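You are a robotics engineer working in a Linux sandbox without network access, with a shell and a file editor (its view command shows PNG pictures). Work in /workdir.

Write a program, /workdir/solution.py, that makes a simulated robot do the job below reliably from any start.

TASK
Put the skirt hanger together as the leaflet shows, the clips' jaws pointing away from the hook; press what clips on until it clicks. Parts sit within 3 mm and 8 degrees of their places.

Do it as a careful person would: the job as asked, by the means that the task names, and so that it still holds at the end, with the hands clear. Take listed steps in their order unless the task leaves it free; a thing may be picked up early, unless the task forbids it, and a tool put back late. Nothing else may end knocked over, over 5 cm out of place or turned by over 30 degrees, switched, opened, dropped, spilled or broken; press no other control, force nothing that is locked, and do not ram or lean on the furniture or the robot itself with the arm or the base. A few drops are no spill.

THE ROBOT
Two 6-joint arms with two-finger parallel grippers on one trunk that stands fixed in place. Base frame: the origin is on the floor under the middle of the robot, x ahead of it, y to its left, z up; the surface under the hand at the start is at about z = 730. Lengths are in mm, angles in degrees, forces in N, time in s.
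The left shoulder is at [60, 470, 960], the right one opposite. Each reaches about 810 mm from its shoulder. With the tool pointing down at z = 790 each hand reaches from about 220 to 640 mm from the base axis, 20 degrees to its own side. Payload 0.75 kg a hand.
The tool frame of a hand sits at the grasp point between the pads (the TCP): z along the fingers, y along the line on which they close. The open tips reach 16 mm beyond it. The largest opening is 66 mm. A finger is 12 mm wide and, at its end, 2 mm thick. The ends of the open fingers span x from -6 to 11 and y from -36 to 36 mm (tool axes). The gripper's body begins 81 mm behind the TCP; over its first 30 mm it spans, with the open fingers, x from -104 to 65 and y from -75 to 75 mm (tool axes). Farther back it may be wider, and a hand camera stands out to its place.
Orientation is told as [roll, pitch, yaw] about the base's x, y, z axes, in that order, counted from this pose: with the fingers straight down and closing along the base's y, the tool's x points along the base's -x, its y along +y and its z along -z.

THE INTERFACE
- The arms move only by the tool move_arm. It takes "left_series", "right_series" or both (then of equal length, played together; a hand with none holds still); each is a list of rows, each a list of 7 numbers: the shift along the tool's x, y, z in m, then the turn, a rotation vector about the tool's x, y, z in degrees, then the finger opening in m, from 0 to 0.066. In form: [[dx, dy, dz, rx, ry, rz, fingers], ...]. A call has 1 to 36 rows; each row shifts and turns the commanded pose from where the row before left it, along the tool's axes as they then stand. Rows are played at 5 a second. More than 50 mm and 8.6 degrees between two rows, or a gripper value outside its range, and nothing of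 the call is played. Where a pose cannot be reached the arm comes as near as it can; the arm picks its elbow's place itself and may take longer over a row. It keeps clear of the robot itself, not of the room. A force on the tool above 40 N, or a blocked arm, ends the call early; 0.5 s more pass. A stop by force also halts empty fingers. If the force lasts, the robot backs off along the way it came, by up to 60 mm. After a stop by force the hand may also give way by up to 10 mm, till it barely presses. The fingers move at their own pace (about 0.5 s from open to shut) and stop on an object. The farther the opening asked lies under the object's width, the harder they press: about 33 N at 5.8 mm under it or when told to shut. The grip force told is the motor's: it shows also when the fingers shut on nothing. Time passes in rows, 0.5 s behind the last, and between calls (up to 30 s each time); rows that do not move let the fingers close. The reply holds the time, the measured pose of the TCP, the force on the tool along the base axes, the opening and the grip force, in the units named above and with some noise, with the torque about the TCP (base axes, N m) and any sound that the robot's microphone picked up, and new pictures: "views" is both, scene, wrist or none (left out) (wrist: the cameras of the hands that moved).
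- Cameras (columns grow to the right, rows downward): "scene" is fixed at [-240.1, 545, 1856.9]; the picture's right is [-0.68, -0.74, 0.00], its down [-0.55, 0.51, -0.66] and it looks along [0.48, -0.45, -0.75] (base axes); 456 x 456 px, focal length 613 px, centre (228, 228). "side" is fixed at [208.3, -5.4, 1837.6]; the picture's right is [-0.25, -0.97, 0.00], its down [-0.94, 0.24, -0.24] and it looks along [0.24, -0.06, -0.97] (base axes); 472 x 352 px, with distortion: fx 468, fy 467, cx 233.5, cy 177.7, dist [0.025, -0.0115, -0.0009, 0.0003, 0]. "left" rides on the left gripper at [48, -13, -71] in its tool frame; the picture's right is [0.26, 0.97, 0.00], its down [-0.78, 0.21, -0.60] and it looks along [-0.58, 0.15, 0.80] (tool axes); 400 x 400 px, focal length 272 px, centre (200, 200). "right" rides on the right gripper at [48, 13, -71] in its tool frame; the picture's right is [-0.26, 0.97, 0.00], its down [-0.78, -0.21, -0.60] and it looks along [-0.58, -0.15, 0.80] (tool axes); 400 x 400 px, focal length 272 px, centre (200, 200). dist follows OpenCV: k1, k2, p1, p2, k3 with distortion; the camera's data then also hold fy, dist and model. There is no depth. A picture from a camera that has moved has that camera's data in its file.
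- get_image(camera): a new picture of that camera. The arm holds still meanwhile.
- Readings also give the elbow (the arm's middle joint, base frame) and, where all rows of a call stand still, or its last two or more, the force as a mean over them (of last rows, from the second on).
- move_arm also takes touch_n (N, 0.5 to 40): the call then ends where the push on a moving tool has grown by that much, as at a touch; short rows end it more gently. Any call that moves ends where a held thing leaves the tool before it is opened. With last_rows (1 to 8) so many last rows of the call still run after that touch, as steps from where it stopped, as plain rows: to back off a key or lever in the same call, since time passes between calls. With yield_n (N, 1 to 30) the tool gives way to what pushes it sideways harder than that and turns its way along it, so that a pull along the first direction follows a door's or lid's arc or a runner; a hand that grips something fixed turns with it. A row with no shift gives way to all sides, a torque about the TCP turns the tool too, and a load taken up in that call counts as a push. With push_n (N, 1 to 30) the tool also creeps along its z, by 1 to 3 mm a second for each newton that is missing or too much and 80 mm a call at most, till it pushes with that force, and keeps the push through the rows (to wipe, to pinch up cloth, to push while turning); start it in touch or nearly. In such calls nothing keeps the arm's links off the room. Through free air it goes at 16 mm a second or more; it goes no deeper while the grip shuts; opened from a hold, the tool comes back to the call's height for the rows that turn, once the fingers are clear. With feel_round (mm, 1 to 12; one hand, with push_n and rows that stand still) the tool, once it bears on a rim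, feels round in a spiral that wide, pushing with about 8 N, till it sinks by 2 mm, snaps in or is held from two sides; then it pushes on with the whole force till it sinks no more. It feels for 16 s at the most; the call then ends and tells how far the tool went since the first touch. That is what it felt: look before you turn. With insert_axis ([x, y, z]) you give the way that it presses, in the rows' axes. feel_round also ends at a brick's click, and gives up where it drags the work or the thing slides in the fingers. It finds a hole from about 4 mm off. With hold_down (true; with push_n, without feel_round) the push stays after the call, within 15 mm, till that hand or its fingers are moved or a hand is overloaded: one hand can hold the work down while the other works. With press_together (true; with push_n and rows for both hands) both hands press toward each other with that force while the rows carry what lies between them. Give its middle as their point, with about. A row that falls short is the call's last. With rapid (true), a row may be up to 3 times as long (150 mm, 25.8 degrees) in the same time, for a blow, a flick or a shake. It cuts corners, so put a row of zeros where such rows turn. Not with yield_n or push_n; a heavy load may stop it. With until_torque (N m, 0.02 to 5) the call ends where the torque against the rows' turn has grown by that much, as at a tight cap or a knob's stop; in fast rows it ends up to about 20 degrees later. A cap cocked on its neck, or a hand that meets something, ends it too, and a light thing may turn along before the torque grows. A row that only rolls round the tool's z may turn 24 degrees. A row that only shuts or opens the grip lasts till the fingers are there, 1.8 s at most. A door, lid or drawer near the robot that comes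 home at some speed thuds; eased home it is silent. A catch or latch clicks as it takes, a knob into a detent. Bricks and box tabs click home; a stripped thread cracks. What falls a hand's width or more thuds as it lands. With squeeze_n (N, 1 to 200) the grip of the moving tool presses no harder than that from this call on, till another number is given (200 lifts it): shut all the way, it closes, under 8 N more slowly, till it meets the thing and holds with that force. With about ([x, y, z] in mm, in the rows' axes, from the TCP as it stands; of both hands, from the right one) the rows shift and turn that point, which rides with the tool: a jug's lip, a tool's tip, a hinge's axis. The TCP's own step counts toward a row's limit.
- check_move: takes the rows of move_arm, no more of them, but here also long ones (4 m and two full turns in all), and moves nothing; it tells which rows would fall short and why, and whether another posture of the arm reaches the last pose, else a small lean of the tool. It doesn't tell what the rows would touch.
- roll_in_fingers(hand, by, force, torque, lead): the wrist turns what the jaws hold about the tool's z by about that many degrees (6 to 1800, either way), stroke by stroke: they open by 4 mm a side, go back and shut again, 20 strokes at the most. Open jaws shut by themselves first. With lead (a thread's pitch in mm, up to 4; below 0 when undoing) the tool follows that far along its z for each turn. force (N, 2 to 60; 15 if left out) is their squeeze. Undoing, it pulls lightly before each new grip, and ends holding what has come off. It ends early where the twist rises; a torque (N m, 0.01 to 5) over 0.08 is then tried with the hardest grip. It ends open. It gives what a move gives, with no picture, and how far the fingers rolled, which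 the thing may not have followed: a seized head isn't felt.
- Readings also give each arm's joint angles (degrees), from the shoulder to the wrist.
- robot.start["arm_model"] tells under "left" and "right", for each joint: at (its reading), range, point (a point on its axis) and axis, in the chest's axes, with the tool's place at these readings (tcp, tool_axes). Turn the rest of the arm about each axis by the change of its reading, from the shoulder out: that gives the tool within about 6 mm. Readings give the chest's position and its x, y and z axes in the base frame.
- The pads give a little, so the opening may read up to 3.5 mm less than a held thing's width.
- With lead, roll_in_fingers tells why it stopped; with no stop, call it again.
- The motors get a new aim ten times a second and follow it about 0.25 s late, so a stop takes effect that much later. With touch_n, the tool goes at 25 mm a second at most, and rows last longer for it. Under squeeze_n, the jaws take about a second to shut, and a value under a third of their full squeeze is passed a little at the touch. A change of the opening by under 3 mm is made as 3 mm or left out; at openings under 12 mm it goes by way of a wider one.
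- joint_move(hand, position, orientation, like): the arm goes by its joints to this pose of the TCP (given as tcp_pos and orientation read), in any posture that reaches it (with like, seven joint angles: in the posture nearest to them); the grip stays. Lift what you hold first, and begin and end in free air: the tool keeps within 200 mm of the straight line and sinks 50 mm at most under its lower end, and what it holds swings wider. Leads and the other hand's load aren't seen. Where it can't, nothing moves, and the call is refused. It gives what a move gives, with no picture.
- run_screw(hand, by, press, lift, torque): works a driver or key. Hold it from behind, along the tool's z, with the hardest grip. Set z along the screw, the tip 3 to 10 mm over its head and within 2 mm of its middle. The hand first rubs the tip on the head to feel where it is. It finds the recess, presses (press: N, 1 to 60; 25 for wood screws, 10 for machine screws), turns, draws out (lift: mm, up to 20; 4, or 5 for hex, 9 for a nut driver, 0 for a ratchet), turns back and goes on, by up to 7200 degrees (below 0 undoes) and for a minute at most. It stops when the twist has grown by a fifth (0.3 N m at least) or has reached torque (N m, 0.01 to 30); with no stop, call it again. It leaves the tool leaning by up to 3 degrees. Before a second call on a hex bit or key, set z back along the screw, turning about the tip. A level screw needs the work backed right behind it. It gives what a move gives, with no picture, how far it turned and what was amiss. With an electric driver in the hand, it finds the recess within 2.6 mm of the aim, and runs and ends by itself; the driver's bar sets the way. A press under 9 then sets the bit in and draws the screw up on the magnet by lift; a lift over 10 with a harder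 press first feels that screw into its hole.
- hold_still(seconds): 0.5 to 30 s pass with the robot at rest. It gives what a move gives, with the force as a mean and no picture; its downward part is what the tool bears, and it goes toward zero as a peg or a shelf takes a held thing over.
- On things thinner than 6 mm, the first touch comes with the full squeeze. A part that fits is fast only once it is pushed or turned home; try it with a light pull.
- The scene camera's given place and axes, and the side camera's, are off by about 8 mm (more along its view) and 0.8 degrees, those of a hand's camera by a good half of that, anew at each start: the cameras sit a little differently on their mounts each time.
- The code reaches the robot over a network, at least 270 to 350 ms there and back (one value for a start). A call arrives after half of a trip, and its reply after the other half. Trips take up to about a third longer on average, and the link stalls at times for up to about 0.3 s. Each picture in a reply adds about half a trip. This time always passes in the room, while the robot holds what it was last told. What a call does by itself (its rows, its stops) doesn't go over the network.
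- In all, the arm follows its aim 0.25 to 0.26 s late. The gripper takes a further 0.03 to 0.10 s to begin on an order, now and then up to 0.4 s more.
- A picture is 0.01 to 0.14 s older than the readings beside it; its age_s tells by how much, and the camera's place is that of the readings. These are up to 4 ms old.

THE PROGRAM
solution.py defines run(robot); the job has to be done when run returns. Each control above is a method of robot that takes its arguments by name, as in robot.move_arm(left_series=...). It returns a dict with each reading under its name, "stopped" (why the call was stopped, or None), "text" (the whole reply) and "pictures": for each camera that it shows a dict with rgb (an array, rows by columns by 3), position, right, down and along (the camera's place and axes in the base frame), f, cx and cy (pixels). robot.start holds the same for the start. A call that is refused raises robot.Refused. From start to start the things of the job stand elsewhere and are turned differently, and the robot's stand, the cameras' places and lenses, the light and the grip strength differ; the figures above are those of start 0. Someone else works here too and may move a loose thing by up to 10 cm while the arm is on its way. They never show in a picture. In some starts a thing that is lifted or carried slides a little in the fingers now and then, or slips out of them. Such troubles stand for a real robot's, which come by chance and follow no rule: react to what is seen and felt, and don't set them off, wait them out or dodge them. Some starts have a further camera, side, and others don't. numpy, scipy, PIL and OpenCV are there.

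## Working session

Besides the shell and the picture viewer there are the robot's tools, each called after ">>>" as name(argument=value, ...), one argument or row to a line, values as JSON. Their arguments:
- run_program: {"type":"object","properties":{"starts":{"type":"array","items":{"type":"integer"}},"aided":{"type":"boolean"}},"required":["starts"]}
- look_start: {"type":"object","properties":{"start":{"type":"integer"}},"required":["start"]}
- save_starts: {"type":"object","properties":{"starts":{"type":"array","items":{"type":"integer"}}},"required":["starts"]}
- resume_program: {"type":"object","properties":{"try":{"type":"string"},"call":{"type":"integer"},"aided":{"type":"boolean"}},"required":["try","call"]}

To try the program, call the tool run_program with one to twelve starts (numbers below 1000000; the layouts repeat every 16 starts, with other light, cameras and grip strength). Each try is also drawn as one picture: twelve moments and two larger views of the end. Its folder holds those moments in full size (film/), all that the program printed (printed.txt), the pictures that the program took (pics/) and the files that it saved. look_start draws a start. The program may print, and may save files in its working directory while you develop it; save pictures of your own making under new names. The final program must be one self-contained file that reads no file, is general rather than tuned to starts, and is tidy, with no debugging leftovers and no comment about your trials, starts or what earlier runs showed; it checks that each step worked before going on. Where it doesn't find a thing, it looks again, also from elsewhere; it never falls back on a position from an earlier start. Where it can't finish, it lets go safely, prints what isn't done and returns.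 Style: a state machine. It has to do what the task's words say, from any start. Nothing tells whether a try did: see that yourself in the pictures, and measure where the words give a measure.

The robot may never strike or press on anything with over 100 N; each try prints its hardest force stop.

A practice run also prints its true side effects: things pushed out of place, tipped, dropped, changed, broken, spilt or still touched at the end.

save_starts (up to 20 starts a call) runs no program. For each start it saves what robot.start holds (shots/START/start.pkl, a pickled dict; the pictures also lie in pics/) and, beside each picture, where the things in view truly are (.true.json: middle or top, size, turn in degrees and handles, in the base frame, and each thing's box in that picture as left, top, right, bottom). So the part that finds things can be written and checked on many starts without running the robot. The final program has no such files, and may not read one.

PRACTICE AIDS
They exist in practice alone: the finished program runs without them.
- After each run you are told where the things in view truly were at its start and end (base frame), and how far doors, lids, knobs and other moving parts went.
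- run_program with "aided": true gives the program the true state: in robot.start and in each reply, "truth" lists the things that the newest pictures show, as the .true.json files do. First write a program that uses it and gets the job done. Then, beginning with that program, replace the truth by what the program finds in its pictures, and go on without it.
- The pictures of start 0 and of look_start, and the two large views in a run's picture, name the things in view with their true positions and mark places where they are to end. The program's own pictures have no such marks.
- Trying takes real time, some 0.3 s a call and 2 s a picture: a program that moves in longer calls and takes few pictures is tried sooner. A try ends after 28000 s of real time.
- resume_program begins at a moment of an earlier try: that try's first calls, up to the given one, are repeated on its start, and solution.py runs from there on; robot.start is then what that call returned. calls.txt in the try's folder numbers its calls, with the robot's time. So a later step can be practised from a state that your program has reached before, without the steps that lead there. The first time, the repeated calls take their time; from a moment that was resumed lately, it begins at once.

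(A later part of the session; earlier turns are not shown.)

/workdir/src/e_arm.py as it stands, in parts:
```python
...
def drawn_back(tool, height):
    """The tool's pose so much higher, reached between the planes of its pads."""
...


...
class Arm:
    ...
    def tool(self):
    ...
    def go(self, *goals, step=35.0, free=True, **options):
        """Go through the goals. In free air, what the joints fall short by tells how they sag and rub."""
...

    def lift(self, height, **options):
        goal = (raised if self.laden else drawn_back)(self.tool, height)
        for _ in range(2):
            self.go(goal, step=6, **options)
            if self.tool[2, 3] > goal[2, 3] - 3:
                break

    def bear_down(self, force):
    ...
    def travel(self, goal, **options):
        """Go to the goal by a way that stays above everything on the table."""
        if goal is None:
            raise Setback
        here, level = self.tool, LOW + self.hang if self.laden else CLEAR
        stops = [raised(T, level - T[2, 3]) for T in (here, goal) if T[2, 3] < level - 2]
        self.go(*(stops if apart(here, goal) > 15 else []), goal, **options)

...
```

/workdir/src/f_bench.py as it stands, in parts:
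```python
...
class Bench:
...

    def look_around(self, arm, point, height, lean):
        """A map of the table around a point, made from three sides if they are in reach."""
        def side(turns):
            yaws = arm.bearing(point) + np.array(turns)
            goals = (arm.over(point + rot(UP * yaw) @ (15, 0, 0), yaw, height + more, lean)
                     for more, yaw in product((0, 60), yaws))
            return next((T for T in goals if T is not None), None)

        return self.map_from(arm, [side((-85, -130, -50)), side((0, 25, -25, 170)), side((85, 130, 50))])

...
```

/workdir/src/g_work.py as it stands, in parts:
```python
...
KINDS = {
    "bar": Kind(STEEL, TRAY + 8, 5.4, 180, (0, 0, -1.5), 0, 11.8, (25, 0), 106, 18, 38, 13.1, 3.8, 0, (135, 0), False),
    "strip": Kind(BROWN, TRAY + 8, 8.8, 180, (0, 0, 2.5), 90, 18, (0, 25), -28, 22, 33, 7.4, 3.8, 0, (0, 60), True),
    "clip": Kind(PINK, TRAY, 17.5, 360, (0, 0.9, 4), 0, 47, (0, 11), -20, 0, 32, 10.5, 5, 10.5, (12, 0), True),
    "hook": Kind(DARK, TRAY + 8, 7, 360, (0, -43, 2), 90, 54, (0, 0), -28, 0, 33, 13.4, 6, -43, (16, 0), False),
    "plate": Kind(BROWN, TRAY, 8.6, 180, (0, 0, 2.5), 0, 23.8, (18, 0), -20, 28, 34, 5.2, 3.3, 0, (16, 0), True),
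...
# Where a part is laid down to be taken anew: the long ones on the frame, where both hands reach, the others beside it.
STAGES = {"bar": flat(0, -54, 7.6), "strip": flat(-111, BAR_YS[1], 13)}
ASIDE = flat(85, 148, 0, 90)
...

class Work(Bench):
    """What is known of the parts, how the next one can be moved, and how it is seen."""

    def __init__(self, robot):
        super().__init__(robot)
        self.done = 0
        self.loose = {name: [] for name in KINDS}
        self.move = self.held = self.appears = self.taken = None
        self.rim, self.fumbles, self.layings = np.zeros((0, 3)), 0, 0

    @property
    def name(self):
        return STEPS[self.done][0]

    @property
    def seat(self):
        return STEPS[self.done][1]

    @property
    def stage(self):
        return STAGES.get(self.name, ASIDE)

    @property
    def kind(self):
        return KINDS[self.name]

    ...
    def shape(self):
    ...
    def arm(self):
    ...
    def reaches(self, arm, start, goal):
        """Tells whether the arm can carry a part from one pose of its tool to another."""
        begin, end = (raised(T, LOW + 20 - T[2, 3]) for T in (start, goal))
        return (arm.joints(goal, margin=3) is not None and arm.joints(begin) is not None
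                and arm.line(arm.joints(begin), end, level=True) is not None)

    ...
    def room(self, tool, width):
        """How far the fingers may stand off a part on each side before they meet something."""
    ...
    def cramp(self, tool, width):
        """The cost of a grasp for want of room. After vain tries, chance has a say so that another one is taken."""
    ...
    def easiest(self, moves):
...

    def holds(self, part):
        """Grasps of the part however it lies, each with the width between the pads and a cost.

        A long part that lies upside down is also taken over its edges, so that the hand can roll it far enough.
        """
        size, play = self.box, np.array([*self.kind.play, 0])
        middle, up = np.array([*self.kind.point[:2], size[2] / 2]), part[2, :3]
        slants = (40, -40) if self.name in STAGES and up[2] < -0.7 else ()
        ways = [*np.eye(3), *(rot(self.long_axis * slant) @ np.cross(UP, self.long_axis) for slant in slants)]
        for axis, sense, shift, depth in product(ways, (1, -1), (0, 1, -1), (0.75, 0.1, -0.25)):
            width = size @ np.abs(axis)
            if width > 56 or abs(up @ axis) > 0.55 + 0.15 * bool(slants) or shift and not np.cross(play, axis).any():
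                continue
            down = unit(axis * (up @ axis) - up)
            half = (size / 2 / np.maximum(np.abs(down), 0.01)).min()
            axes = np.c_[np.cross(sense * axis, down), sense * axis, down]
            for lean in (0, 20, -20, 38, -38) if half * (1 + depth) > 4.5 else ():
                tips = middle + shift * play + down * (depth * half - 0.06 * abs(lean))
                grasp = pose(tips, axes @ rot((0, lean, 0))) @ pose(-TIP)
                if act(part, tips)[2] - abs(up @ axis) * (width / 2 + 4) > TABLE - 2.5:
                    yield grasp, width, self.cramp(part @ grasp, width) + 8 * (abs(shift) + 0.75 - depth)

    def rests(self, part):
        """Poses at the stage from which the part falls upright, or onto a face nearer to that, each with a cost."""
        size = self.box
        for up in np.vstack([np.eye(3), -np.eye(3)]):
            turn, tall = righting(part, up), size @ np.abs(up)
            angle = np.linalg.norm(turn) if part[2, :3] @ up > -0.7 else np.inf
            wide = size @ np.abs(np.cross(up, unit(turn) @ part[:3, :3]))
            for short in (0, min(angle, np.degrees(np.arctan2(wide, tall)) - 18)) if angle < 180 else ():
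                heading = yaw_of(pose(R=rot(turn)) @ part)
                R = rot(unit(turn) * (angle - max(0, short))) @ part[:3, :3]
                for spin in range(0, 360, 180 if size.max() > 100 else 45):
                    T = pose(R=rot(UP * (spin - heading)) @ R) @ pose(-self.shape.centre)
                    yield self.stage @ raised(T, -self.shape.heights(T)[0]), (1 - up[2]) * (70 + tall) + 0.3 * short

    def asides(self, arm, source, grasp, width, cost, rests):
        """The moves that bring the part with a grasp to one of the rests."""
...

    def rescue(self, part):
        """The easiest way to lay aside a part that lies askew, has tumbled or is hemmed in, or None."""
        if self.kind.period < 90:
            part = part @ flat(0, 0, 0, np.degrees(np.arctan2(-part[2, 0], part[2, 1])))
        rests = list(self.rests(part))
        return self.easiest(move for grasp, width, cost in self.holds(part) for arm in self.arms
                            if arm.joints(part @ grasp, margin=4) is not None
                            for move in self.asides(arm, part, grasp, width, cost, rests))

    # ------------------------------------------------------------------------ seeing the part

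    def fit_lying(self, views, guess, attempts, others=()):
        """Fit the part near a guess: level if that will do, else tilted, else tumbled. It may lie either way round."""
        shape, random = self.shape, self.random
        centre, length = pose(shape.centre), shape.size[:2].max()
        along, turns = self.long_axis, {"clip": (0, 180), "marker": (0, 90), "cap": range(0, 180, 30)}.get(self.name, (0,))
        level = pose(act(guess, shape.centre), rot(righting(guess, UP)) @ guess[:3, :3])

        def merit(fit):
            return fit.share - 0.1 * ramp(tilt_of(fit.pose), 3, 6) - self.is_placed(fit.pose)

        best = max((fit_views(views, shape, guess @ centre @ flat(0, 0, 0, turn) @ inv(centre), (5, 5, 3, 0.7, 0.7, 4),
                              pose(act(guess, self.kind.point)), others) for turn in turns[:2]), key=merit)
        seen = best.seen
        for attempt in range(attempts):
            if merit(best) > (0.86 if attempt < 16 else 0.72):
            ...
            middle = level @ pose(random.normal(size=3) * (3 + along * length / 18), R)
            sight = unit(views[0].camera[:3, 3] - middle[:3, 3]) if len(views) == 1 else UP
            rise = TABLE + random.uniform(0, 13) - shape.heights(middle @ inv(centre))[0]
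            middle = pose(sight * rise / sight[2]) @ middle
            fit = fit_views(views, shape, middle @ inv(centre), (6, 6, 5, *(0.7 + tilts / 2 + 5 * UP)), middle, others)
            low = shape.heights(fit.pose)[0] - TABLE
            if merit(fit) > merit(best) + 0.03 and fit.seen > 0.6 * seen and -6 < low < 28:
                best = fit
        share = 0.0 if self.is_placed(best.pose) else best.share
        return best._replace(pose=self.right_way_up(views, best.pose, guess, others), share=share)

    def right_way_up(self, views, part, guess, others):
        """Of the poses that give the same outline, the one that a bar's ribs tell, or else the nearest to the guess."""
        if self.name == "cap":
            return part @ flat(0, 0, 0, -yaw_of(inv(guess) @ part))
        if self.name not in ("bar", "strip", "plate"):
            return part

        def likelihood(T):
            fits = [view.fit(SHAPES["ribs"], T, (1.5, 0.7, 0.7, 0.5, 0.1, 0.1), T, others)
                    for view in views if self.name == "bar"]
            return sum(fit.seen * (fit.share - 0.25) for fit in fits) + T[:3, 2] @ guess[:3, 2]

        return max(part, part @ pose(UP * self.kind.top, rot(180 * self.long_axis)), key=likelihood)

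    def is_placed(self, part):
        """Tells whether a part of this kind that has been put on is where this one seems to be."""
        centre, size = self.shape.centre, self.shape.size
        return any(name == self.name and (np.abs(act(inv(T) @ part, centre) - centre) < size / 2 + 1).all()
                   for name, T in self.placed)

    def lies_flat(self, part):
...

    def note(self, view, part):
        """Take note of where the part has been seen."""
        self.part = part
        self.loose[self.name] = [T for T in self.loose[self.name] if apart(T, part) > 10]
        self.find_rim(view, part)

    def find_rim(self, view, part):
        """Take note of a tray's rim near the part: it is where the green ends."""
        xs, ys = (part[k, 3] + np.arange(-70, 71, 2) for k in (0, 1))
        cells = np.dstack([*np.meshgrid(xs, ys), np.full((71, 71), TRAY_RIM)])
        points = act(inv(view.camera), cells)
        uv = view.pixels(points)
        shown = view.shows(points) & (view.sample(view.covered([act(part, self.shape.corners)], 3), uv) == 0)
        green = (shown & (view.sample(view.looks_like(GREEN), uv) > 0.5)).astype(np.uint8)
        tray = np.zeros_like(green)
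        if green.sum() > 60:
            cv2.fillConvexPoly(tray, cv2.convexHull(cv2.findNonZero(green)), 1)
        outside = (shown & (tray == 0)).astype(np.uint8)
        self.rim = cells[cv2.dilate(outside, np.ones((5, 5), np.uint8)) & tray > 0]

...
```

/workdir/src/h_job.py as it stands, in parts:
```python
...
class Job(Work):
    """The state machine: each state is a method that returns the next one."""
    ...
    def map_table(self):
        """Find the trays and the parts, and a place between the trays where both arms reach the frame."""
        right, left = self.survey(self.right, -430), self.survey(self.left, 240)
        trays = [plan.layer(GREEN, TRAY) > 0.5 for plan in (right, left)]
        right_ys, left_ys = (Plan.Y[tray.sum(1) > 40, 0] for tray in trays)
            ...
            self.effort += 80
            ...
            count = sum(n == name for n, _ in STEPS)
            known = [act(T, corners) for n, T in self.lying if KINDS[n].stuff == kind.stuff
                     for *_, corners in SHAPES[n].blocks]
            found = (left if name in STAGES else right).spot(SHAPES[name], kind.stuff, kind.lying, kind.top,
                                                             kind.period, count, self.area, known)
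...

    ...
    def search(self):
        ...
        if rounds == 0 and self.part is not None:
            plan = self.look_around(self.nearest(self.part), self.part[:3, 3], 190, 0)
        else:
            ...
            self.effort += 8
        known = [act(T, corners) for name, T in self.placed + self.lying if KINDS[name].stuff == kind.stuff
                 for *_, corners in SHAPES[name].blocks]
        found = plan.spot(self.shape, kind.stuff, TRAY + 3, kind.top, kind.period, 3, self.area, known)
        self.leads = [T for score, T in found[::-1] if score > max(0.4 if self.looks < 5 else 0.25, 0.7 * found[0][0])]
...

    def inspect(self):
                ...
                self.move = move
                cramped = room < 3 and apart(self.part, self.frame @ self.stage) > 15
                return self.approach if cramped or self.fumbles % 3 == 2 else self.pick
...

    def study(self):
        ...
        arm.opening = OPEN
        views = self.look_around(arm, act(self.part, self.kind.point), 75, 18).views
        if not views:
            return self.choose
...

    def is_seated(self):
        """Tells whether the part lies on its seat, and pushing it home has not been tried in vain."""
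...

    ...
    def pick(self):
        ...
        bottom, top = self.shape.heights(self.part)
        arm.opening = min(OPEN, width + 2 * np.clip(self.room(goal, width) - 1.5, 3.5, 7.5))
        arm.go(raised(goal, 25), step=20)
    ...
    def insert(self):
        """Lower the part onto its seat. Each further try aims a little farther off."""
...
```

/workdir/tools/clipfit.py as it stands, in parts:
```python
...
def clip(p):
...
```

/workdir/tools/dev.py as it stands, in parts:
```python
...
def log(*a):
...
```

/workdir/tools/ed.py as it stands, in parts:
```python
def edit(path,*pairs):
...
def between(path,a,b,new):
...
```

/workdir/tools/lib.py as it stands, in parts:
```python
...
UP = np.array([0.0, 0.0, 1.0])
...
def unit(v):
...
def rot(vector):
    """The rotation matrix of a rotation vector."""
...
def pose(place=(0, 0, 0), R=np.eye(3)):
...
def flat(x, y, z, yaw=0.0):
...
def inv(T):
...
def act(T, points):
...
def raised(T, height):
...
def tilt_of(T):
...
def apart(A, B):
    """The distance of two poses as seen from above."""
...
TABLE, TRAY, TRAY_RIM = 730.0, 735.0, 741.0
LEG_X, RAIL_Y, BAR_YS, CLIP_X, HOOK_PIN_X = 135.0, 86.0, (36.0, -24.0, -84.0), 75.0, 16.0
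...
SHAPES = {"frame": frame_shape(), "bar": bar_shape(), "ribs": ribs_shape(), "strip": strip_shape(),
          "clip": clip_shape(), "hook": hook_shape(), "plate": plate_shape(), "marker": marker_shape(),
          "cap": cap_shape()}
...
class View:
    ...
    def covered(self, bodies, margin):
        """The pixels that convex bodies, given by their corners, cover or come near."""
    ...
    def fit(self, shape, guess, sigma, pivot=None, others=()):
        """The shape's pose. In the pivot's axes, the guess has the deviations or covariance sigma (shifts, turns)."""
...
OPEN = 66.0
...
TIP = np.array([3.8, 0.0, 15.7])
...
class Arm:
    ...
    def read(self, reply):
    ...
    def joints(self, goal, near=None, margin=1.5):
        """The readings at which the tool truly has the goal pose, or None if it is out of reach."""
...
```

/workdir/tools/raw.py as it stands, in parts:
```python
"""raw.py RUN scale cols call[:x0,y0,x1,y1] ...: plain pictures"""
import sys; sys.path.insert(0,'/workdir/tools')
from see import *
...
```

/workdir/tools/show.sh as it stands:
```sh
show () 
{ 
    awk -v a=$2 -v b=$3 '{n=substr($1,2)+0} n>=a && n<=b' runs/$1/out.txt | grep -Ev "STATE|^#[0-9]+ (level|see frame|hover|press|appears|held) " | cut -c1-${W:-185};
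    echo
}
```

```bash
cd /workdir && cat > /tmp/p1.py <<'EOF'
import sys; sys.path.insert(0,'/workdir/tools')
from ed import *
between('src/g_work.py','    def holds(self, part):','    def rests','''    def holds(self, part):
        """Grasps of the part however it lies, each with the width between the pads and a cost."""
        size, play = self.box, np.array([*self.kind.play, 0])
        middle, up = np.array([*self.kind.point[:2], size[2] / 2]), part[2, :3]
        for axis, sense, shift, depth in product(np.eye(3), (1, -1), (0, 1, -1), (0.75, 0.1, -0.25)):
            width, slant = size @ axis, abs(up @ axis)
            if width > 56 or slant > 0.7 or shift and not np.cross(play, axis).any():
                continue
            down = unit(axis * (up @ axis) - up)
            half = (size / 2 / np.maximum(np.abs(down), 0.01)).min()
            axes = np.c_[np.cross(sense * axis, down), sense * axis, down]
            for lean in (0, 20, -20, 38, -38) if half * (1 + depth) > 4.5 else ():
                tips = middle + shift * play + down * (depth * half - 0.06 * abs(lean))
                grasp = pose(tips, axes @ rot((0, lean, 0))) @ pose(-TIP)
                if act(part, tips)[2] - slant * (width / 2 + 4) > TABLE - 2.5:
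                    yield grasp, width, self.cramp(part @ grasp, width) + 8 * (abs(shift) + 0.75 - depth)

''')
between('src/g_work.py','    def rescue(self, part):','    # ------------------------------------------------------------------------ seeing','''    def rescue(self, part):
        """The easiest way to lay aside a part that lies askew, has tumbled or is hemmed in, or None.

        A long part upside down on the frame is taken with slanting fingers, which roll it part of the way as they shut.
        """
        sources, moves = [part], []
        if self.kind.period < 90:
            sources = [part @ flat(0, 0, 0, np.degrees(np.arctan2(-part[2, 0], part[2, 1])))]
        if self.name in STAGES and tilt_of(part) > 160 and self.is_staged(part):
            sources = [raised(self.rolled(part, angle), 0.55 * self.kind.top) for angle in (47, -47)]
        for source in sources:
            rests = list(self.rests(source))
            moves += [move for grasp, width, cost in self.holds(source) for arm in self.arms
                      if arm.joints(source @ grasp, margin=4) is not None
                      for move in self.asides(arm, source, grasp, width, cost, rests)]
        return self.easiest(moves)

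    def rolled(self, part, angle):
        middle = pose(UP * self.kind.top / 2)
        return part @ middle @ pose(R=rot(self.long_axis * angle)) @ inv(middle)

    def is_staged(self, part):
        return apart(part, self.frame @ self.stage) < 15

''')
edit('src/g_work.py',
'''        return max(part, part @ pose(UP * self.kind.top, rot(180 * self.long_axis)), key=likelihood)

    def is_placed(self, part):
        """Tells whether a part of this kind that has been put on is where this one seems to be."""
        centre, size = self.shape.centre, self.shape.size
        return any(name == self.name and (np.abs(act(inv(T) @ part, centre) - centre) < size / 2 + 1).all()
                   for name, T in self.placed)
''','''        return max(part, self.rolled(part, 180), key=likelihood)
''',
' - self.is_placed(fit.pose)','',
'''        share = 0.0 if self.is_placed(best.pose) else best.share
        return best._replace(pose=self.right_way_up(views, best.pose, guess, others), share=share)
''','''        return best._replace(pose=self.right_way_up(views, best.pose, guess, others))
''',
'''        """Fit the part near a guess: level if that will do, else tilted, else tumbled. It may lie either way round."""
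''','''        """Fit the part near a guess: level if that will do, else tilted, else tumbled. It may lie either way round."""
        for view in views:
            view.blind |= view.covered(lookalikes(self.placed, self.kind.stuff), 4)
''',
'''class Work(Bench):''','''def lookalikes(parts, stuff):
    """The corners of each block of those parts that are made of the stuff."""
    return [act(T, corners) for name, T in parts if KINDS[name].stuff == stuff for *_, corners in SHAPES[name].blocks]


class Work(Bench):''')
edit('src/h_job.py',
'''            known = [act(T, corners) for n, T in self.lying if KINDS[n].stuff == kind.stuff
                     for *_, corners in SHAPES[n].blocks]
''','''            known = lookalikes(self.lying, kind.stuff)
''',
'''        known = [act(T, corners) for name, T in self.placed + self.lying if KINDS[name].stuff == kind.stuff
                 for *_, corners in SHAPES[name].blocks]
''','''        known = lookalikes(self.placed + self.lying, kind.stuff)
''',
'cramped = room < 3 and apart(self.part, self.frame @ self.stage) > 15','cramped = room < 3 and not self.is_staged(self.part)',
'arm.opening = min(OPEN, width + 2 * np.clip(self.room(goal, width) - 1.5, 3.5, 7.5))',
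'''play = np.clip(self.room(goal, width) - 1.5, 3.5, 7.5) + 3.5 * abs(goal[2, 1])
        arm.opening = min(OPEN, width + 2 * play)''')
edit('src/g_work.py','''        self.part = part
        self.loose''','''        self.part, self.looks = part, 0
        self.loose''')
# note() belongs to the job
s=open('/workdir/src/g_work.py').read(); i=s.index('    def note(self'); j=s.index('    def find_rim'); note=s[i:j]
open('/workdir/src/g_work.py','w').write(s[:i]+s[j:])
edit('src/h_job.py','    def is_seated(self):',note+'    def is_seated(self):')
EOF
python3 /tmp/p1.py; cat > exp/flip.py <<'EOF'


# ---- practice harness: make the program turn a part upside down
_rwu=Job.right_way_up; FAKE={2:'on',3:'on'}; STOP_AT=5
def right_way_up(self,views,part,guess,others):
    if FAKE.get(self.done)=='fake' and self.name=='bar':
        T=self.rolled(_rwu(self,views,part,self.rolled(guess,180),others),180)
        if tilt_of(T)>20: return T
        FAKE[self.done]=None; log('FAKE off')
    return _rwu(self,views,part,guess,others)
Job.right_way_up=right_way_up
_choose=Job.choose
def choose(self):
    if FAKE.get(self.done)=='on' and self.layings:
        FAKE[self.done]='fake'; log('FAKE on'); self.leads=[self.rolled(self.leads[0],180)]
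    return None if self.done>=STOP_AT else _choose(self)
Job.choose=choose
EOF
tools/build.sh runs/040_start147/mark_2.pkl exp/flip.py
```

```text
(no output)
```

>>> resume_program(
  try="040_start147",
  call=127,
  aided=true,
)

```text
start 147: the program ran to its end; ended at 924 s after 252 calls; force stops 0; side effects: none; picture: runs/042_start147/film.png
truly, at the start (base frame, mm): hanger frame middle [399.0, -101.0, 741.0], turned -87.0 degrees; clip bar middle [450.0, 180.0, 748.0], turned 0.0 degrees; clip bar middle [450.0, 223.0, 748.0], turned 0.0 degrees; clip bar middle [450.0, 266.0, 748.0], turned 0.0 degrees; side strip middle [450.0, 310.0, 747.0], turned -90.0 degrees; side strip middle [450.0, 356.0, 747.0], turned -90.0 degrees; skirt clip middle [335.0, -321.0, 745.0], turned -86.0 degrees; skirt clip middle [335.0, -394.0, 745.0], turned -95.0 degrees; skirt clip middle [335.0, -470.0, 745.0], turned -88.0 degrees; skirt clip middle [413.0, -321.0, 745.0], turned -86.0 degrees; skirt clip middle [413.0, -394.0, 745.0], turned -95.0 degrees; skirt clip middle [413.0, -470.0, 745.0], turned -88.0 degrees; hanger hook middle [534.0, -340.0, 746.0], turned -90.0 degrees; head plate middle [472.0, -455.0, 739.0], turned -90.0 degrees; size marker middle [523.0, -455.0, 743.0], turned -90.0 degrees; corner cap middle [575.0, -425.0, 742.0], turned 0.0 degrees
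truly, at the end (base frame, mm): hanger frame middle [372.0, -91.0, 741.0], turned -90.0 degrees; clip bar middle [408.0, -90.0, 743.0], turned -90.0 degrees; clip bar middle [348.0, -91.0, 743.0], turned -90.0 degrees; clip bar middle [323.0, -122.0, 741.0], turned 89.0 degrees; side strip middle [450.0, 310.0, 747.0], turned -90.0 degrees; side strip middle [450.0, 356.0, 747.0], turned -90.0 degrees; skirt clip middle [335.0, -321.0, 745.0], turned -86.0 degrees; skirt clip middle [335.0, -394.0, 745.0], turned -95.0 degrees; skirt clip middle [335.0, -470.0, 745.0], turned -88.0 degrees; skirt clip middle [413.0, -321.0, 745.0], turned -86.0 degrees; skirt clip middle [413.0, -394.0, 745.0], turned -95.0 degrees; skirt clip middle [413.0, -470.0, 745.0], turned -88.0 degrees; hanger hook middle [534.0, -340.0, 746.0], turned -90.0 degrees; head plate middle [472.0, -455.0, 739.0], turned -90.0 degrees; size marker middle [523.0, -455.0, 743.0], turned -90.0 degrees; corner cap middle [575.0, -425.0, 742.0], turned 0.0 degrees
Not done: bar, strip, strip, clip, clip, clip, clip, clip, clip, hook, plate, marker, cap, cap
```

```bash
cd /workdir && . tools/show.sh; W=165 show 042_start147 0 400 | grep -Ev "^#[0-9]* (probe|down|move) "
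```

```text
#2 inspect 0.93 255.41 (454.0 261.4 744.8 y-0.3 t0.8) true(450 266 743 y0 t0)
#5 at [-0.48  0.22 -0.25 -0.24  0.26 -0.02] [-3.1  1.2  2.6] 26.8
#6 grip 10.9 [-3.9  1.3  3.5]
#11 laid [ 0.7   1.22  0.63  0.32 -0.14  0.16]
#13 FAKE on
#17 study 3 0.94 239.23 (322.1 -99.9 744.3 y-86.9 t178.7) true(321 -97 738 y-89 t0)
#17 RESCUE ('right', 50, '(329.7 -103.6 753.0 y90.5 t138.3)', np.float64(5.4), '(-0.0 -57.0 12.0 y0.0 t47.8)', '(3.8 -62.6 22.2 y180.0 t137.8)')
#28 SETBACK pick:1787 descend:877
#33 found [(0.62, '(320.0 -86.0 738.0 y91.4 t0.0)'), (0.41, '(380.0 -250.0 738.0 y0.0 t0.0)'), (0.28, '(358.0 132.0 738.0 y71.6 t0.0)')]
#34 inspect 0.87 294.09 (319.8 -99.7 743.3 y49.5 t179.8) true(319 -96 738 y-89 t0)
#37 study 3 0.95 185.75 (320.2 -100.0 743.1 y94.9 t179.6) true(319 -96 738 y-89 t0)
#37 RESCUE ('right', 57, '(327.9 -103.7 751.7 y90.4 t137.4)', np.float64(5.4), '(0.0 -51.0 12.0 y0.0 t47.6)', '(-3.8 -45.4 22.1 y-0.0 t137.6)')
#47 SETBACK pick:1787 descend:877
#52 found [(0.62, '(320.0 -112.0 738.0 y91.4 t0.0)'), (0.32, '(424.0 -250.0 738.0 y177.8 t0.0)'), (0.28, '(358.0 138.0 738.0 y71.6 t0.0)')]
#53 inspect 0.89 321.51 (317.8 -97.0 742.9 y122.6 t179.6) true(317 -93 738 y-89 t0)
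#56 study 3 0.88 184.4 (318.2 -126.3 742.9 y-28.1 t179.8) true(317 -93 738 y-89 t0)
#56 RESCUE ('right', 167, '(318.3 -147.5 753.8 y-89.8 t179.9)', np.float64(11.8), '(0.0 -54.0 15.8 y-7.1 t180.0)', '(-20.6 -49.1 26.8 y-13.3 t179.8)')
#60 at [ 0.5   0.37  0.75 -0.18  0.34 -0.04] [-2.7 -3.1  1.4] 26.81
#61 grip 11.2 [-4.  -3.6  1.5]
#66 laid [ 0.24 -0.33 -7.25  0.03 -0.11  0.21]
#71 study 3 0.79 273.55 (313.1 -92.6 749.2 y-70.9 t172.8) true(304 -119 736 y75 t8)
#71 RESCUE ('right', 40, '(318.9 -97.9 758.6 y75.9 t143.9)', np.float64(5.4), '(-0.2 -57.5 18.5 y0.0 t59.9)', '(3.5 -61.0 29.6 y177.3 t149.9)')
#76 at [-0.39  0.56 -0.16  0.02  0.28 -0.26] [1.9 0.1 2.5] 24.52
#77 grip 5.0 [0.  0.1 1.4]
#83 laid [-1.21  0.81  0.45  0.01 -0.21  0.08]
#84 SETBACK lay_down:1874 let_go:1947 lift:882 go:850
#85 SETBACK recover:1990 lift:882 go:850
#86 SETBACK recover:1990 lift:882 go:850
#87 SETBACK recover:1990 lift:882 go:850
#88 SETBACK recover:1990 lift:882 go:850
#89 SETBACK recover:1990 lift:882 go:850
#90 SETBACK recover:1990 lift:882 go:850
#91 SETBACK recover:1990 lift:882 go:850
#92 SETBACK recover:1990 lift:882 go:850
#93 SETBACK recover:1990 lift:882 go:850
#94 SETBACK recover:1990 lift:882 go:850
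#95 SETBACK recover:1990 lift:882 go:850
#96 SETBACK recover:1990 lift:882 go:850
#97 SETBACK recover:1990 lift:882 go:850
#98 SETBACK recover:1990 lift:882 go:850
#99 SETBACK recover:1990 lift:882 go:850
#100 SETBACK recover:1990 lift:882 go:850
#101 SETBACK recover:1990 lift:882 go:850
#102 SETBACK recover:1990 lift:882 go:850
#103 SETBACK recover:1990 lift:882 go:850
#104 SETBACK recover:1990 lift:882 go:850
#105 SETBACK recover:1990 lift:882 go:850
#106 SETBACK recover:1990 lift:882 go:850
#107 SETBACK recover:1990 lift:882 go:850
#108 SETBACK recover:1990 lift:882 go:850
#109 SETBACK recover:1990 lift:882 go:850
#110 SETBACK recover:1990 lift:882 go:850
#111 SETBACK recover:1990 lift:882 go:850
#112 SETBACK recover:1990 lift:882 go:850
#113 SETBACK recover:1990 lift:882 go:850
#114 SETBACK recover:1990 lift:882 go:850
#115 SETBACK recover:1990 lift:882 go:850
#116 SETBACK recover:1990 lift:882 go:850
#117 SETBACK recover:1990 lift:882 go:850
#118 SETBACK recover:1990 lift:882 go:850
#119 SETBACK recover:1990 lift:882 go:850
#120 SETBACK recover:1990 lift:882 go:850
#121 SETBACK recover:1990 lift:882 go:850
#122 SETBACK recover:1990 lift:882 go:850
#123 SETBACK recover:1990 lift:882 go:850
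#124 SETBACK recover:1990 lift:882 go:850
#125 SETBACK recover:1990 lift:882 go:850
#126 SETBACK recover:1990 lift:882 go:850
#127 SETBACK recover:1990 lift:882 go:850
#128 SETBACK recover:1990 lift:882 go:850
#129 SETBACK recover:1990 lift:882 go:850
#130 SETBACK recover:1990 lift:882 go:850
#131 SETBACK recover:1990 lift:882 go:850
#132 SETBACK recover:1990 lift:882 go:850
#133 SETBACK recover:1990 lift:882 go:850
#134 SETBACK recover:1990 lift:882 go:850
#135 SETBACK recover:1990 lift:882 go:850
#136 SETBACK recover:1990 lift:882 go:850
#137 SETBACK recover:1990 lift:882 go:850
#138 SETBACK recover:1990 lift:882 go:850
#139 SETBACK recover:1990 lift:882 go:850
#140 SETBACK recover:1990 lift:882 go:850
#141 SETBACK recover:1990 lift:882 go:850
#142 SETBACK recover:1990 lift:882 go:850
#143 SETBACK recover:1990 lift:882 go:850
#144 SETBACK recover:1990 lift:882 go:850
#145 SETBACK recover:1990 lift:882 go:850
#146 SETBACK recover:1990 lift:882 go:850
#147 SETBACK recover:1990 lift:882 go:850
#148 SETBACK recover:1990 lift:882 go:850
#149 SETBACK recover:1990 lift:882 go:850
#150 SETBACK recover:1990 lift:882 go:850
#151 SETBACK recover:1990 lift:882 go:850
#152 SETBACK recover:1990 lift:882 go:850
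#153 SETBACK recover:1990 lift:882 go:850
#154 SETBACK recover:1990 lift:882 go:850
#155 SETBACK recover:1990 lift:882 go:850
#156 SETBACK recover:1990 lift:882 go:850
#157 SETBACK recover:1990 lift:882 go:850
#158 SETBACK recover:1990 lift:882 go:850
#159 SETBACK recover:1990 lift:882 go:850
#160 SETBACK recover:1990 lift:882 go:850
#161 SETBACK recover:1990 lift:882 go:850
#162 SETBACK recover:1990 lift:882 go:850
#163 SETBACK recover:1990 lift:882 go:850
#164 SETBACK recover:1990 lift:882 go:850
#165 SETBACK recover:1990 lift:882 go:850
#166 SETBACK recover:1990 lift:882 go:850
#167 SETBACK recover:1990 lift:882 go:850
#168 SETBACK recover:1990 lift:882 go:850
#169 SETBACK recover:1990 lift:882 go:850
#170 SETBACK recover:1990 lift:882 go:850
#171 SETBACK recover:1990 lift:882 go:850
#172 SETBACK recover:1990 lift:882 go:850
#173 SETBACK recover:1990 lift:882 go:850
#174 SETBACK recover:1990 lift:882 go:850
#175 SETBACK recover:1990 lift:882 go:850
#176 SETBACK recover:1990 lift:882 go:850
#177 SETBACK recover:1990 lift:882 go:850
#178 SETBACK recover:1990 lift:882 go:850
#179 SETBACK recover:1990 lift:882 go:850
#180 SETBACK recover:1990 lift:882 go:850
#181 SETBACK recover:1990 lift:882 go:850
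#182 SETBACK recover:1990 lift:882 go:850
#183 SETBACK recover:1990 lift:882 go:850
#184 SETBACK recover:1990 lift:882 go:850
#185 SETBACK recover:1990 lift:882 go:850
#186 SETBACK recover:1990 lift:882 go:850
#187 SETBACK recover:1990 lift:882 go:850
#188 SETBACK recover:1990 lift:882 go:850
#189 SETBACK recover:1990 lift:882 go:850
#190 SETBACK recover:1990 lift:882 go:850
#191 SETBACK recover:1990 lift:882 go:850
#192 SETBACK recover:1990 lift:882 go:850
#193 SETBACK recover:1990 lift:882 go:850
#194 SETBACK recover:1990 lift:882 go:850
#195 SETBACK recover:1990 lift:882 go:850
#196 SETBACK recover:1990 lift:882 go:850
#197 SETBACK recover:1990 lift:882 go:850
#198 SETBACK recover:1990 lift:882 go:850
#199 SETBACK recover:1990 lift:882 go:850
#200 SETBACK recover:1990 lift:882 go:850
#201 SETBACK recover:1990 lift:882 go:850
#202 SETBACK recover:1990 lift:882 go:850
#203 SETBACK recover:1990 lift:882 go:850
#204 SETBACK recover:1990 lift:882 go:850
#205 SETBACK recover:1990 lift:882 go:850
#206 SETBACK recover:1990 lift:882 go:850
#207 SETBACK recover:1990 lift:882 go:850
#208 SETBACK recover:1990 lift:882 go:850
#209 SETBACK recover:1990 lift:882 go:850
#210 SETBACK recover:1990 lift:882 go:850
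#211 SETBACK recover:1990 lift:882 go:850
#212 SETBACK recover:1990 lift:882 go:850
#213 SETBACK recover:1990 lift:882 go:850
#214 SETBACK recover:1990 lift:882 go:850
#215 SETBACK recover:1990 lift:882 go:850
#216 SETBACK recover:1990 lift:882 go:850
#217 SETBACK recover:1990 lift:882 go:850
#218 SETBACK recover:1990 lift:882 go:850
#219 SETBACK recover:1990 lift:882 go:850
#220 SETBACK recover:1990 lift:882 go:850
#221 SETBACK recover:1990 lift:882 go:850
#222 SETBACK recover:1990 lift:882 go:850
#223 SETBACK recover:1990 lift:882 go:850
#224 SETBACK recover:1990 lift:882 go:850
#225 SETBACK recover:1990 lift:882 go:850
#226 SETBACK recover:1990 lift:882 go:850
#227 SETBACK recover:1990 lift:882 go:850
#228 SETBACK recover:1990 lift:882 go:850
#229 SETBACK recover:1990 lift:882 go:850
#230 SETBACK recover:1990 lift:882 go:850
#231 SETBACK recover:1990 lift:882 go:850
#232 SETBACK recover:1990 lift:882 go:850
#233 SETBACK recover:1990 lift:882 go:850
#234 SETBACK recover:1990 lift:882 go:850
#235 SETBACK recover:1990 lift:882 go:850
#236 SETBACK recover:1990 lift:882 go:850
#237 SETBACK recover:1990 lift:882 go:850
#238 SETBACK recover:1990 lift:882 go:850
#239 SETBACK recover:1990 lift:882 go:850
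#240 SETBACK recover:1990 lift:882 go:850
#241 SETBACK recover:1990 lift:882 go:850
#242 SETBACK recover:1990 lift:882 go:850
#243 SETBACK recover:1990 lift:882 go:850
#244 SETBACK recover:1990 lift:882 go:850
#245 SETBACK recover:1990 lift:882 go:850
#246 SETBACK recover:1990 lift:882 go:850
#247 SETBACK recover:1990 lift:882 go:850
#248 SETBACK recover:1990 lift:882 go:850
#252 END 2 t= 923.8 cpu 24
```

```bash
cd /workdir && cat >> tools/show.sh <<'EOF'
brief ()
{
    W=${W:-160} show "$@" | grep -Ev "^#[0-9]* (probe|down|move|sight|gripped|dragged|MARK|IN|slid) " | awk '{k=$0; sub(/^#[0-9]+ /,"",k)} k!=p{print} {p=k}' | head -${N:-70}
}
EOF
cat > /tmp/p1.py <<'EOF'
import sys; sys.path.insert(0,'/workdir/tools')
from ed import *
edit('src/e_arm.py',
'''    def lift(self, height, **options):
        goal = (raised if self.laden else drawn_back)(self.tool, height)
        for _ in range(2):
            self.go(goal, step=6, **options)
            if self.tool[2, 3] > goal[2, 3] - 3:
                break
''','''    def in_reach(self, goal):
        """The goal, shifted toward the middle of the arm's reach as far as it has to be."""
        inward = unit((np.array([450, 350 * self.side, 0]) - goal[:3, 3]) * (1, 0.3, 0))
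        goals = (pose(inward * shift) @ goal for shift in (0, 3, 7, 12, 20, 35, 60))
        return next((T for T in goals if self.joints(T) is not None), goal)

    def lift(self, height, **options):
        """Draw the hand up, and once more if it has stayed too low."""
        rise = raised if self.laden else drawn_back
        start, goal = (self.in_reach(rise(self.tool, h)) for h in (min(11, height / 2), height))
        self.go(start, goal, step=6, **options)
        if self.tool[2, 3] < goal[2, 3] - 3:
            self.go(goal, step=6, **options)
''',
'''        stops = [raised(T, level - T[2, 3]) for T''','''        stops = [self.in_reach(raised(T, level - T[2, 3])) for T''')
edit('src/g_work.py',
'''        return (arm.joints(goal, margin=3) is not None and arm.joints(begin) is not None
                and arm.line''','''        return (all(arm.joints(T, margin=3) is not None for T in (goal, drawn_back(goal, 10)))
                and all(arm.joints(T) is not None for T in (begin, drawn_back(start, 12)))
                and arm.line''',
'''            for short in (0, min(angle, np.degrees(np.arctan2(wide, tall)) - 18)) if angle < 180 else ():''',
'''            for short in (0, min(angle, 1.25 * np.degrees(np.arctan2(wide, tall)) - 27)) if angle < 180 else ():''',
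'''                for spin in range(0, 360, 180 if size.max() > 100 else 45):''',
'''                for stage, spin in product(self.stages, range(0, 360, 180 if size.max() > 100 else 45)):''',
'yield self.stage @ raised','yield stage @ raised',
'''    @property
    def stage(self):
        return STAGES.get(self.name, ASIDE)
''','''    @property
    def stages(self):
        return STAGES.get(self.name, [ASIDE])

    @property
    def stage(self):
        return self.stages[0]
''',
'''STAGES = {"bar": flat(0, -54, 7.6), "strip": flat(-111, BAR_YS[1], 13)}''',
'''STAGES = {"bar": [flat(0, -54, 7.6), flat(0, 6, 7.6)], "strip": [flat(-111, BAR_YS[1], 13)]}''',
'''        return apart(part, self.frame @ self.stage) < 15''','''        return any(apart(part, self.frame @ stage) < 15 for stage in self.stages)''',
'for angle in (47, -47)]','for angle in (54, -54)]',
'slant > 0.7 or','slant > 0.62 or')
edit('src/f_bench.py',
'''    def look_around(self, arm, point, height, lean):
        """A map of the table around a point, made from three sides if they are in reach."""
        def side(turns):''','''    def look_around(self, arm, points, height, lean):
        """A map of the table around three points, each seen from another side if that is in reach."""
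        def side(point, turns):''',
'''[side((-85, -130, -50)), side((0, 25, -25, 170)), side((85, 130, 50))])''',
'''map(side, points, ((-85, -130, -50), (0, 25, -25, 170), (85, 130, 50))))''')
edit('src/h_job.py','self.part[:3, 3], 190, 0)','[self.part[:3, 3]] * 3, 190, 0)',
'''        views = self.look_around(arm, act(self.part, self.kind.point), 75, 18).views
''','''        points = act(self.part, np.outer((-0.7, 0, 0.7), (*self.kind.span, 0)) + self.kind.point)
        views = self.look_around(arm, points[np.argsort(-points[:, 1])], 75, 18).views
''')
EOF
python3 /tmp/p1.py; tools/build.sh runs/040_start147/mark_2.pkl exp/flip.py
```

```text
(no output)
```

>>> resume_program(
  try="040_start147",
  call=127,
  aided=true,
)

```text
start 147: the program ran to its end; ended at 3017 s after 940 calls; force stops 2, the hardest at 41 N; side effects: none; picture: runs/043_start147/film.png
truly, at the start (base frame, mm): hanger frame middle [399.0, -101.0, 741.0], turned -87.0 degrees; clip bar middle [450.0, 180.0, 748.0], turned 0.0 degrees; clip bar middle [450.0, 223.0, 748.0], turned 0.0 degrees; clip bar middle [450.0, 266.0, 748.0], turned 0.0 degrees; side strip middle [450.0, 310.0, 747.0], turned -90.0 degrees; side strip middle [450.0, 356.0, 747.0], turned -90.0 degrees; skirt clip middle [335.0, -321.0, 745.0], turned -86.0 degrees; skirt clip middle [335.0, -394.0, 745.0], turned -95.0 degrees; skirt clip middle [335.0, -470.0, 745.0], turned -88.0 degrees; skirt clip middle [413.0, -321.0, 745.0], turned -86.0 degrees; skirt clip middle [413.0, -394.0, 745.0], turned -95.0 degrees; skirt clip middle [413.0, -470.0, 745.0], turned -88.0 degrees; hanger hook middle [534.0, -340.0, 746.0], turned -90.0 degrees; head plate middle [472.0, -455.0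, 739.0], turned -90.0 degrees; size marker middle [523.0, -455.0, 743.0], turned -90.0 degrees; corner cap middle [575.0, -425.0, 742.0], turned 0.0 degrees
truly, at the end (base frame, mm): hanger frame middle [377.0, -88.0, 741.0], turned -91.0 degrees; clip bar middle [413.0, -88.0, 743.0], turned -91.0 degrees; clip bar middle [353.0, -88.0, 743.0], turned -91.0 degrees; clip bar middle [293.0, -86.0, 743.0], turned 89.0 degrees; side strip middle [352.0, -222.0, 748.0], turned 89.0 degrees; side strip middle [450.0, 356.0, 747.0], turned -90.0 degrees; skirt clip middle [335.0, -321.0, 745.0], turned -86.0 degrees; skirt clip middle [335.0, -394.0, 745.0], turned -95.0 degrees; skirt clip middle [335.0, -470.0, 745.0], turned -88.0 degrees; skirt clip middle [413.0, -321.0, 745.0], turned -86.0 degrees; skirt clip middle [413.0, -394.0, 745.0], turned -95.0 degrees; skirt clip middle [413.0, -470.0, 745.0], turned -88.0 degrees; hanger hook middle [534.0, -340.0, 746.0], turned -90.0 degrees; head plate middle [472.0, -455.0, 739.0], turned -90.0 degrees; size marker middle [523.0, -455.0, 743.0], turned -90.0 degrees; corner cap middle [575.0, -425.0, 742.0], turned 0.0 degrees
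Not done: strip, strip, clip, clip, clip, clip, clip, clip, hook, plate, marker, cap, cap
```

```bash
cd /workdir && . tools/show.sh; brief 043_start147 0 400
```

```text
#2 inspect 0.93 255.84 (454.0 261.4 744.8 y-0.2 t0.8) true(450 266 743 y0 t0)
#6 at [-0.51  1.07 -0.25 -0.33  0.07 -0.28] [-3.1  2.8  2.9] 26.8
#7 grip 10.9 [-4.8  2.3  1.1]
#12 laid [ 1.07  0.79  0.84  0.05 -0.2   0.15]
#14 FAKE on
#18 study 3 0.9 282.78 (321.1 -101.4 743.9 y-124.1 t179.1) true(320 -97 738 y-89 t0)
#18 RESCUE ('right', 40, '(327.7 -105.2 753.4 y90.5 t144.8)', np.float64(5.4), '(0.0 -57.5 13.3 y0.0 t58.0)', '(3.8 -61.1 24.3 y-179.7 t148.0)')
#28 SETBACK pick:1800 descend:877
#33 found [(0.65, '(324.0 -116.0 738.0 y91.4 t0.0)'), (0.38, '(424.0 -252.0 738.0 y177.8 t0.0)'), (0.29, '(360.0 138.0 738.0 y71.6 t0.0)')]
#34 inspect 0.87 288.23 (322.2 -100.0 743.1 y-165.0 t179.8) true(321 -96 738 y-89 t0)
#37 study 3 0.92 229.54 (322.0 -99.7 743.4 y102.7 t179.4) true(321 -96 738 y-89 t0)
#37 RESCUE ('right', 44, '(315.3 -95.9 752.7 y-89.5 t143.4)', np.float64(5.4), '(-0.0 -50.6 12.6 y180.0 t55.7)', '(-3.8 -46.5 23.5 y0.1 t145.7)')
#40 SETBACK pick:1800 descend:872 settle:865 go:850
#45 found [(0.63, '(324.0 -116.0 738.0 y91.4 t0.0)'), (0.36, '(424.0 -252.0 738.0 y177.8 t0.0)'), (0.28, '(362.0 132.0 738.0 y71.6 t0.0)')]
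#46 inspect 0.9 289.28 (322.2 -99.7 742.8 y-91.3 t179.6) true(321 -96 738 y-89 t0)
#49 study 3 0.92 228.48 (322.6 -100.4 742.1 y103.1 t179.2) true(321 -96 738 y-89 t0)
#49 RESCUE ('right', 49, '(329.2 -104.1 751.6 y90.6 t144.8)', np.float64(5.4), '(0.0 -50.6 12.7 y0.0 t56.0)', '(-3.8 -46.5 23.6 y-0.1 t146.0)')
#60 SETBACK pick:1800 descend:877
#65 found [(0.65, '(324.0 -116.0 738.0 y91.4 t0.0)'), (0.37, '(422.0 -250.0 738.0 y177.8 t0.0)'), (0.29, '(360.0 136.0 738.0 y71.6 t0.0)')]
#66 inspect 0.89 285.18 (322.8 -98.9 743.3 y99.6 t179.6) true(322 -95 738 y-89 t0)
#69 study 3 0.93 229.83 (323.0 -99.4 742.2 y104.5 t179.0) true(322 -95 738 y-89 t0)
#69 RESCUE ('right', 51, '(316.4 -120.6 751.4 y-89.6 t143.0)', np.float64(5.4), '(-0.0 -50.6 12.8 y180.0 t56.5)', '(21.2 -46.6 23.7 y0.2 t146.5)')
#75 at [-0.48  0.08 -0.62 -0.17  0.26  0.35] [-2.  -4.4  3.5] 24.61
#76 grip 11.8 [-0.9 -1.   3. ]
#76 WIDTH 11.8
#81 found [(0.68, '(326.0 -114.0 738.0 y91.4 t0.0)'), (0.35, '(422.0 -250.0 738.0 y177.8 t0.0)'), (0.27, '(366.0 136.0 738.0 y69.1 t0.0)')]
#83 inspect 0.93 326.25 (324.3 -97.3 742.9 y83.8 t179.6) true(323 -93 738 y-89 t0)
#86 study 3 0.93 226.43 (325.0 -97.7 742.3 y99.2 t179.2) true(323 -93 738 y-89 t0)
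#86 RESCUE ('right', 48, '(315.9 -94.0 754.6 y-89.3 t143.2)', np.float64(5.4), '(-0.0 -50.6 12.6 y180.0 t55.6)', '(-3.8 -44.3 26.6 y0.1 t145.6)')
#92 at [-0.97 -0.03 -1.35  0.04 -0.1  -0.03] [-1.5 -4.2  3.3] 24.59
#93 grip 0.0 [-2.  -3.2  2.8]
#93 WIDTH 0.0
#98 found [(0.79, '(334.0 -82.0 738.0 y88.9 t0.0)'), (0.35, '(422.0 -250.0 738.0 y177.8 t0.0)'), (0.3, '(372.0 140.0 738.0 y71.6 t0.0)')]
#99 inspect 0.9 295.05 (334.2 -95.9 744.6 y95.6 t179.7) true(333 -93 738 y-90 t0)
#102 study 3 0.93 150.84 (333.9 -97.0 743.1 y37.5 t179.7) true(333 -93 738 y-90 t0)
#102 RESCUE ('right', 53, '(326.4 -95.1 753.8 y32.1 t139.7)', np.float64(5.4), '(-0.0 -50.6 12.9 y180.0 t56.6)', '(-1.8 -45.8 25.1 y-118.9 t141.7)')
#106 at [ 0.27  0.35 -0.26 -0.03  0.01  0.19] [-2.1 -6.   3.5] 24.49
#107 grip 11.8 [-0.9 -1.9  0.4]
#107 WIDTH 11.8
#113 found [(0.77, '(336.0 -112.0 738.0 y88.9 t0.0)'), (0.3, '(422.0 -250.0 738.0 y177.8 t0.0)'), (0.29, '(376.0 132.0 738.0 y71.6 t0.0)')]
#114 inspect 0.92 231.72 (335.8 -96.5 743.6 y-18.4 t179.9) true(335 -92 738 y-90 t0)
#117 study 3 0.96 145.3 (336.3 -96.2 742.4 y169.3 t179.8) true(335 -92 738 y-90 t0)
#117 RESCUE ('right', 188, '(336.3 -125.0 753.5 y89.9 t179.8)', np.float64(11.8), '(0.0 -54.0 15.8 y135.0 t180.0)', '(-23.4 -37.1 26.8 y144.2 t179.9)')
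#127 SETBACK pick:1800 descend:877
#132 found [(0.68, '(336.0 -110.0 738.0 y88.9 t0.0)'), (0.31, '(424.0 -250.0 738.0 y177.8 t0.0)'), (0.28, '(380.0 140.0 738.0 y69.1 t0.0)')]
#133 inspect 0.89 171.21 (338.9 -94.2 743.2 y73.9 t179.8) true(338 -90 738 y-90 t0)
#136 study 3 0.92 122.87 (338.6 -93.9 743.0 y-133.0 t179.8) true(338 -90 738 y-90 t0)
#136 RESCUE ('right', 200, '(338.6 -95.7 755.6 y89.4 t160.0)', np.float64(11.8), '(-0.0 -54.0 15.8 y0.0 t180.0)', '(-1.3 -55.1 28.3 y40.4 t160.2)')
#146 at [-0.96 -0.31 -0.9   0.21 -0.15 -0.23] [ 0.5 -0.1  3.6] 18.81
#147 grip 10.9 [1.2 0.2 7.1]
#153 laid [ 0.38 -1.66 -1.8   0.31  0.06  0.18]
#158 study 3 0.82 273.56 (330.2 -92.4 744.9 y-115.3 t173.4) true(329 -89 730 y130 t7)
#158 RESCUE ('right', 34, '(337.3 -91.9 754.9 y127.9 t149.7)', np.float64(5.4), '(0.3 -57.9 23.3 y-0.0 t73.8)', '(4.1 -58.2 34.8 y-175.8 t163.8)')
#167 at [-0.64  0.21 -3.33 -0.6   0.23 -0.03] [ 6.5  8.1 -2.6] 22.76
#168 grip 5.0 [5.7 6.7 4.2]
#172 SETBACK lay_down:1879 go:850
#179 laid [-2.01  2.4   1.36  0.28 -0.08  0.17]
#184 study 3 0.84 184.87 (328.2 -101.2 732.1 y93.3 t36.4) true(326 -90 738 y-87 t90)
#184 RESCUE ('right', 77, '(337.8 -109.6 744.4 y37.1 t139.1)', np.float64(11.8), '(0.0 -54.0 7.6 y-0.0 t0.0)', '(-8.9 -54.0 23.0 y-180.0 t160.3)')
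#199 SETBACK pick:1800 descend:877
#205 found [(0.48, '(334.0 -78.0 738.0 y93.8 t0.0)'), (0.3, '(370.0 -108.0 738.0 y91.4 t0.0)'), (0.29, '(432.0 -114.0 738.0 y88.9 t0.0)')]
#206 FAKE off
#206 inspect 0.36 304.4 (332.9 -73.7 742.1 y112.6 t179.9) true(331 -88 738 y-86 t90)
#209 study 3 0.68 203.36 (333.3 -90.5 737.8 y-110.9 t179.3) true(331 -88 738 y-86 t90)
#209 RESCUE ('right', 47, '(326.4 -87.0 747.2 y-86.9 t143.9)', np.float64(5.4), '(-0.1 -50.4 14.6 y-180.0 t62.1)', '(-3.9 -47.5 25.9 y0.8 t152.1)')
#220 SETBACK pick:1800 descend:877
#225 found [(0.45, '(334.0 -92.0 738.0 y93.8 t0.0)'), (0.34, '(370.0 -106.0 738.0 y91.4 t0.0)'), (0.28, '(346.0 -48.0 738.0 y88.9 t0.0)')]
#226 inspect 0.5 235.97 (331.3 -93.4 731.0 y93.1 t0.3) true(331 -88 738 y-86 t90)
#229 study 3 0.67 207.96 (333.8 -90.7 734.7 y136.5 t178.4) true(331 -88 738 y-86 t90)
#229 RESCUE ('right', 54, '(325.8 -100.0 746.1 y147.5 t138.2)', np.float64(5.4), '(0.0 -57.6 14.5 y0.0 t61.7)', '(-8.8 -62.0 28.1 y-69.1 t145.8)')
```

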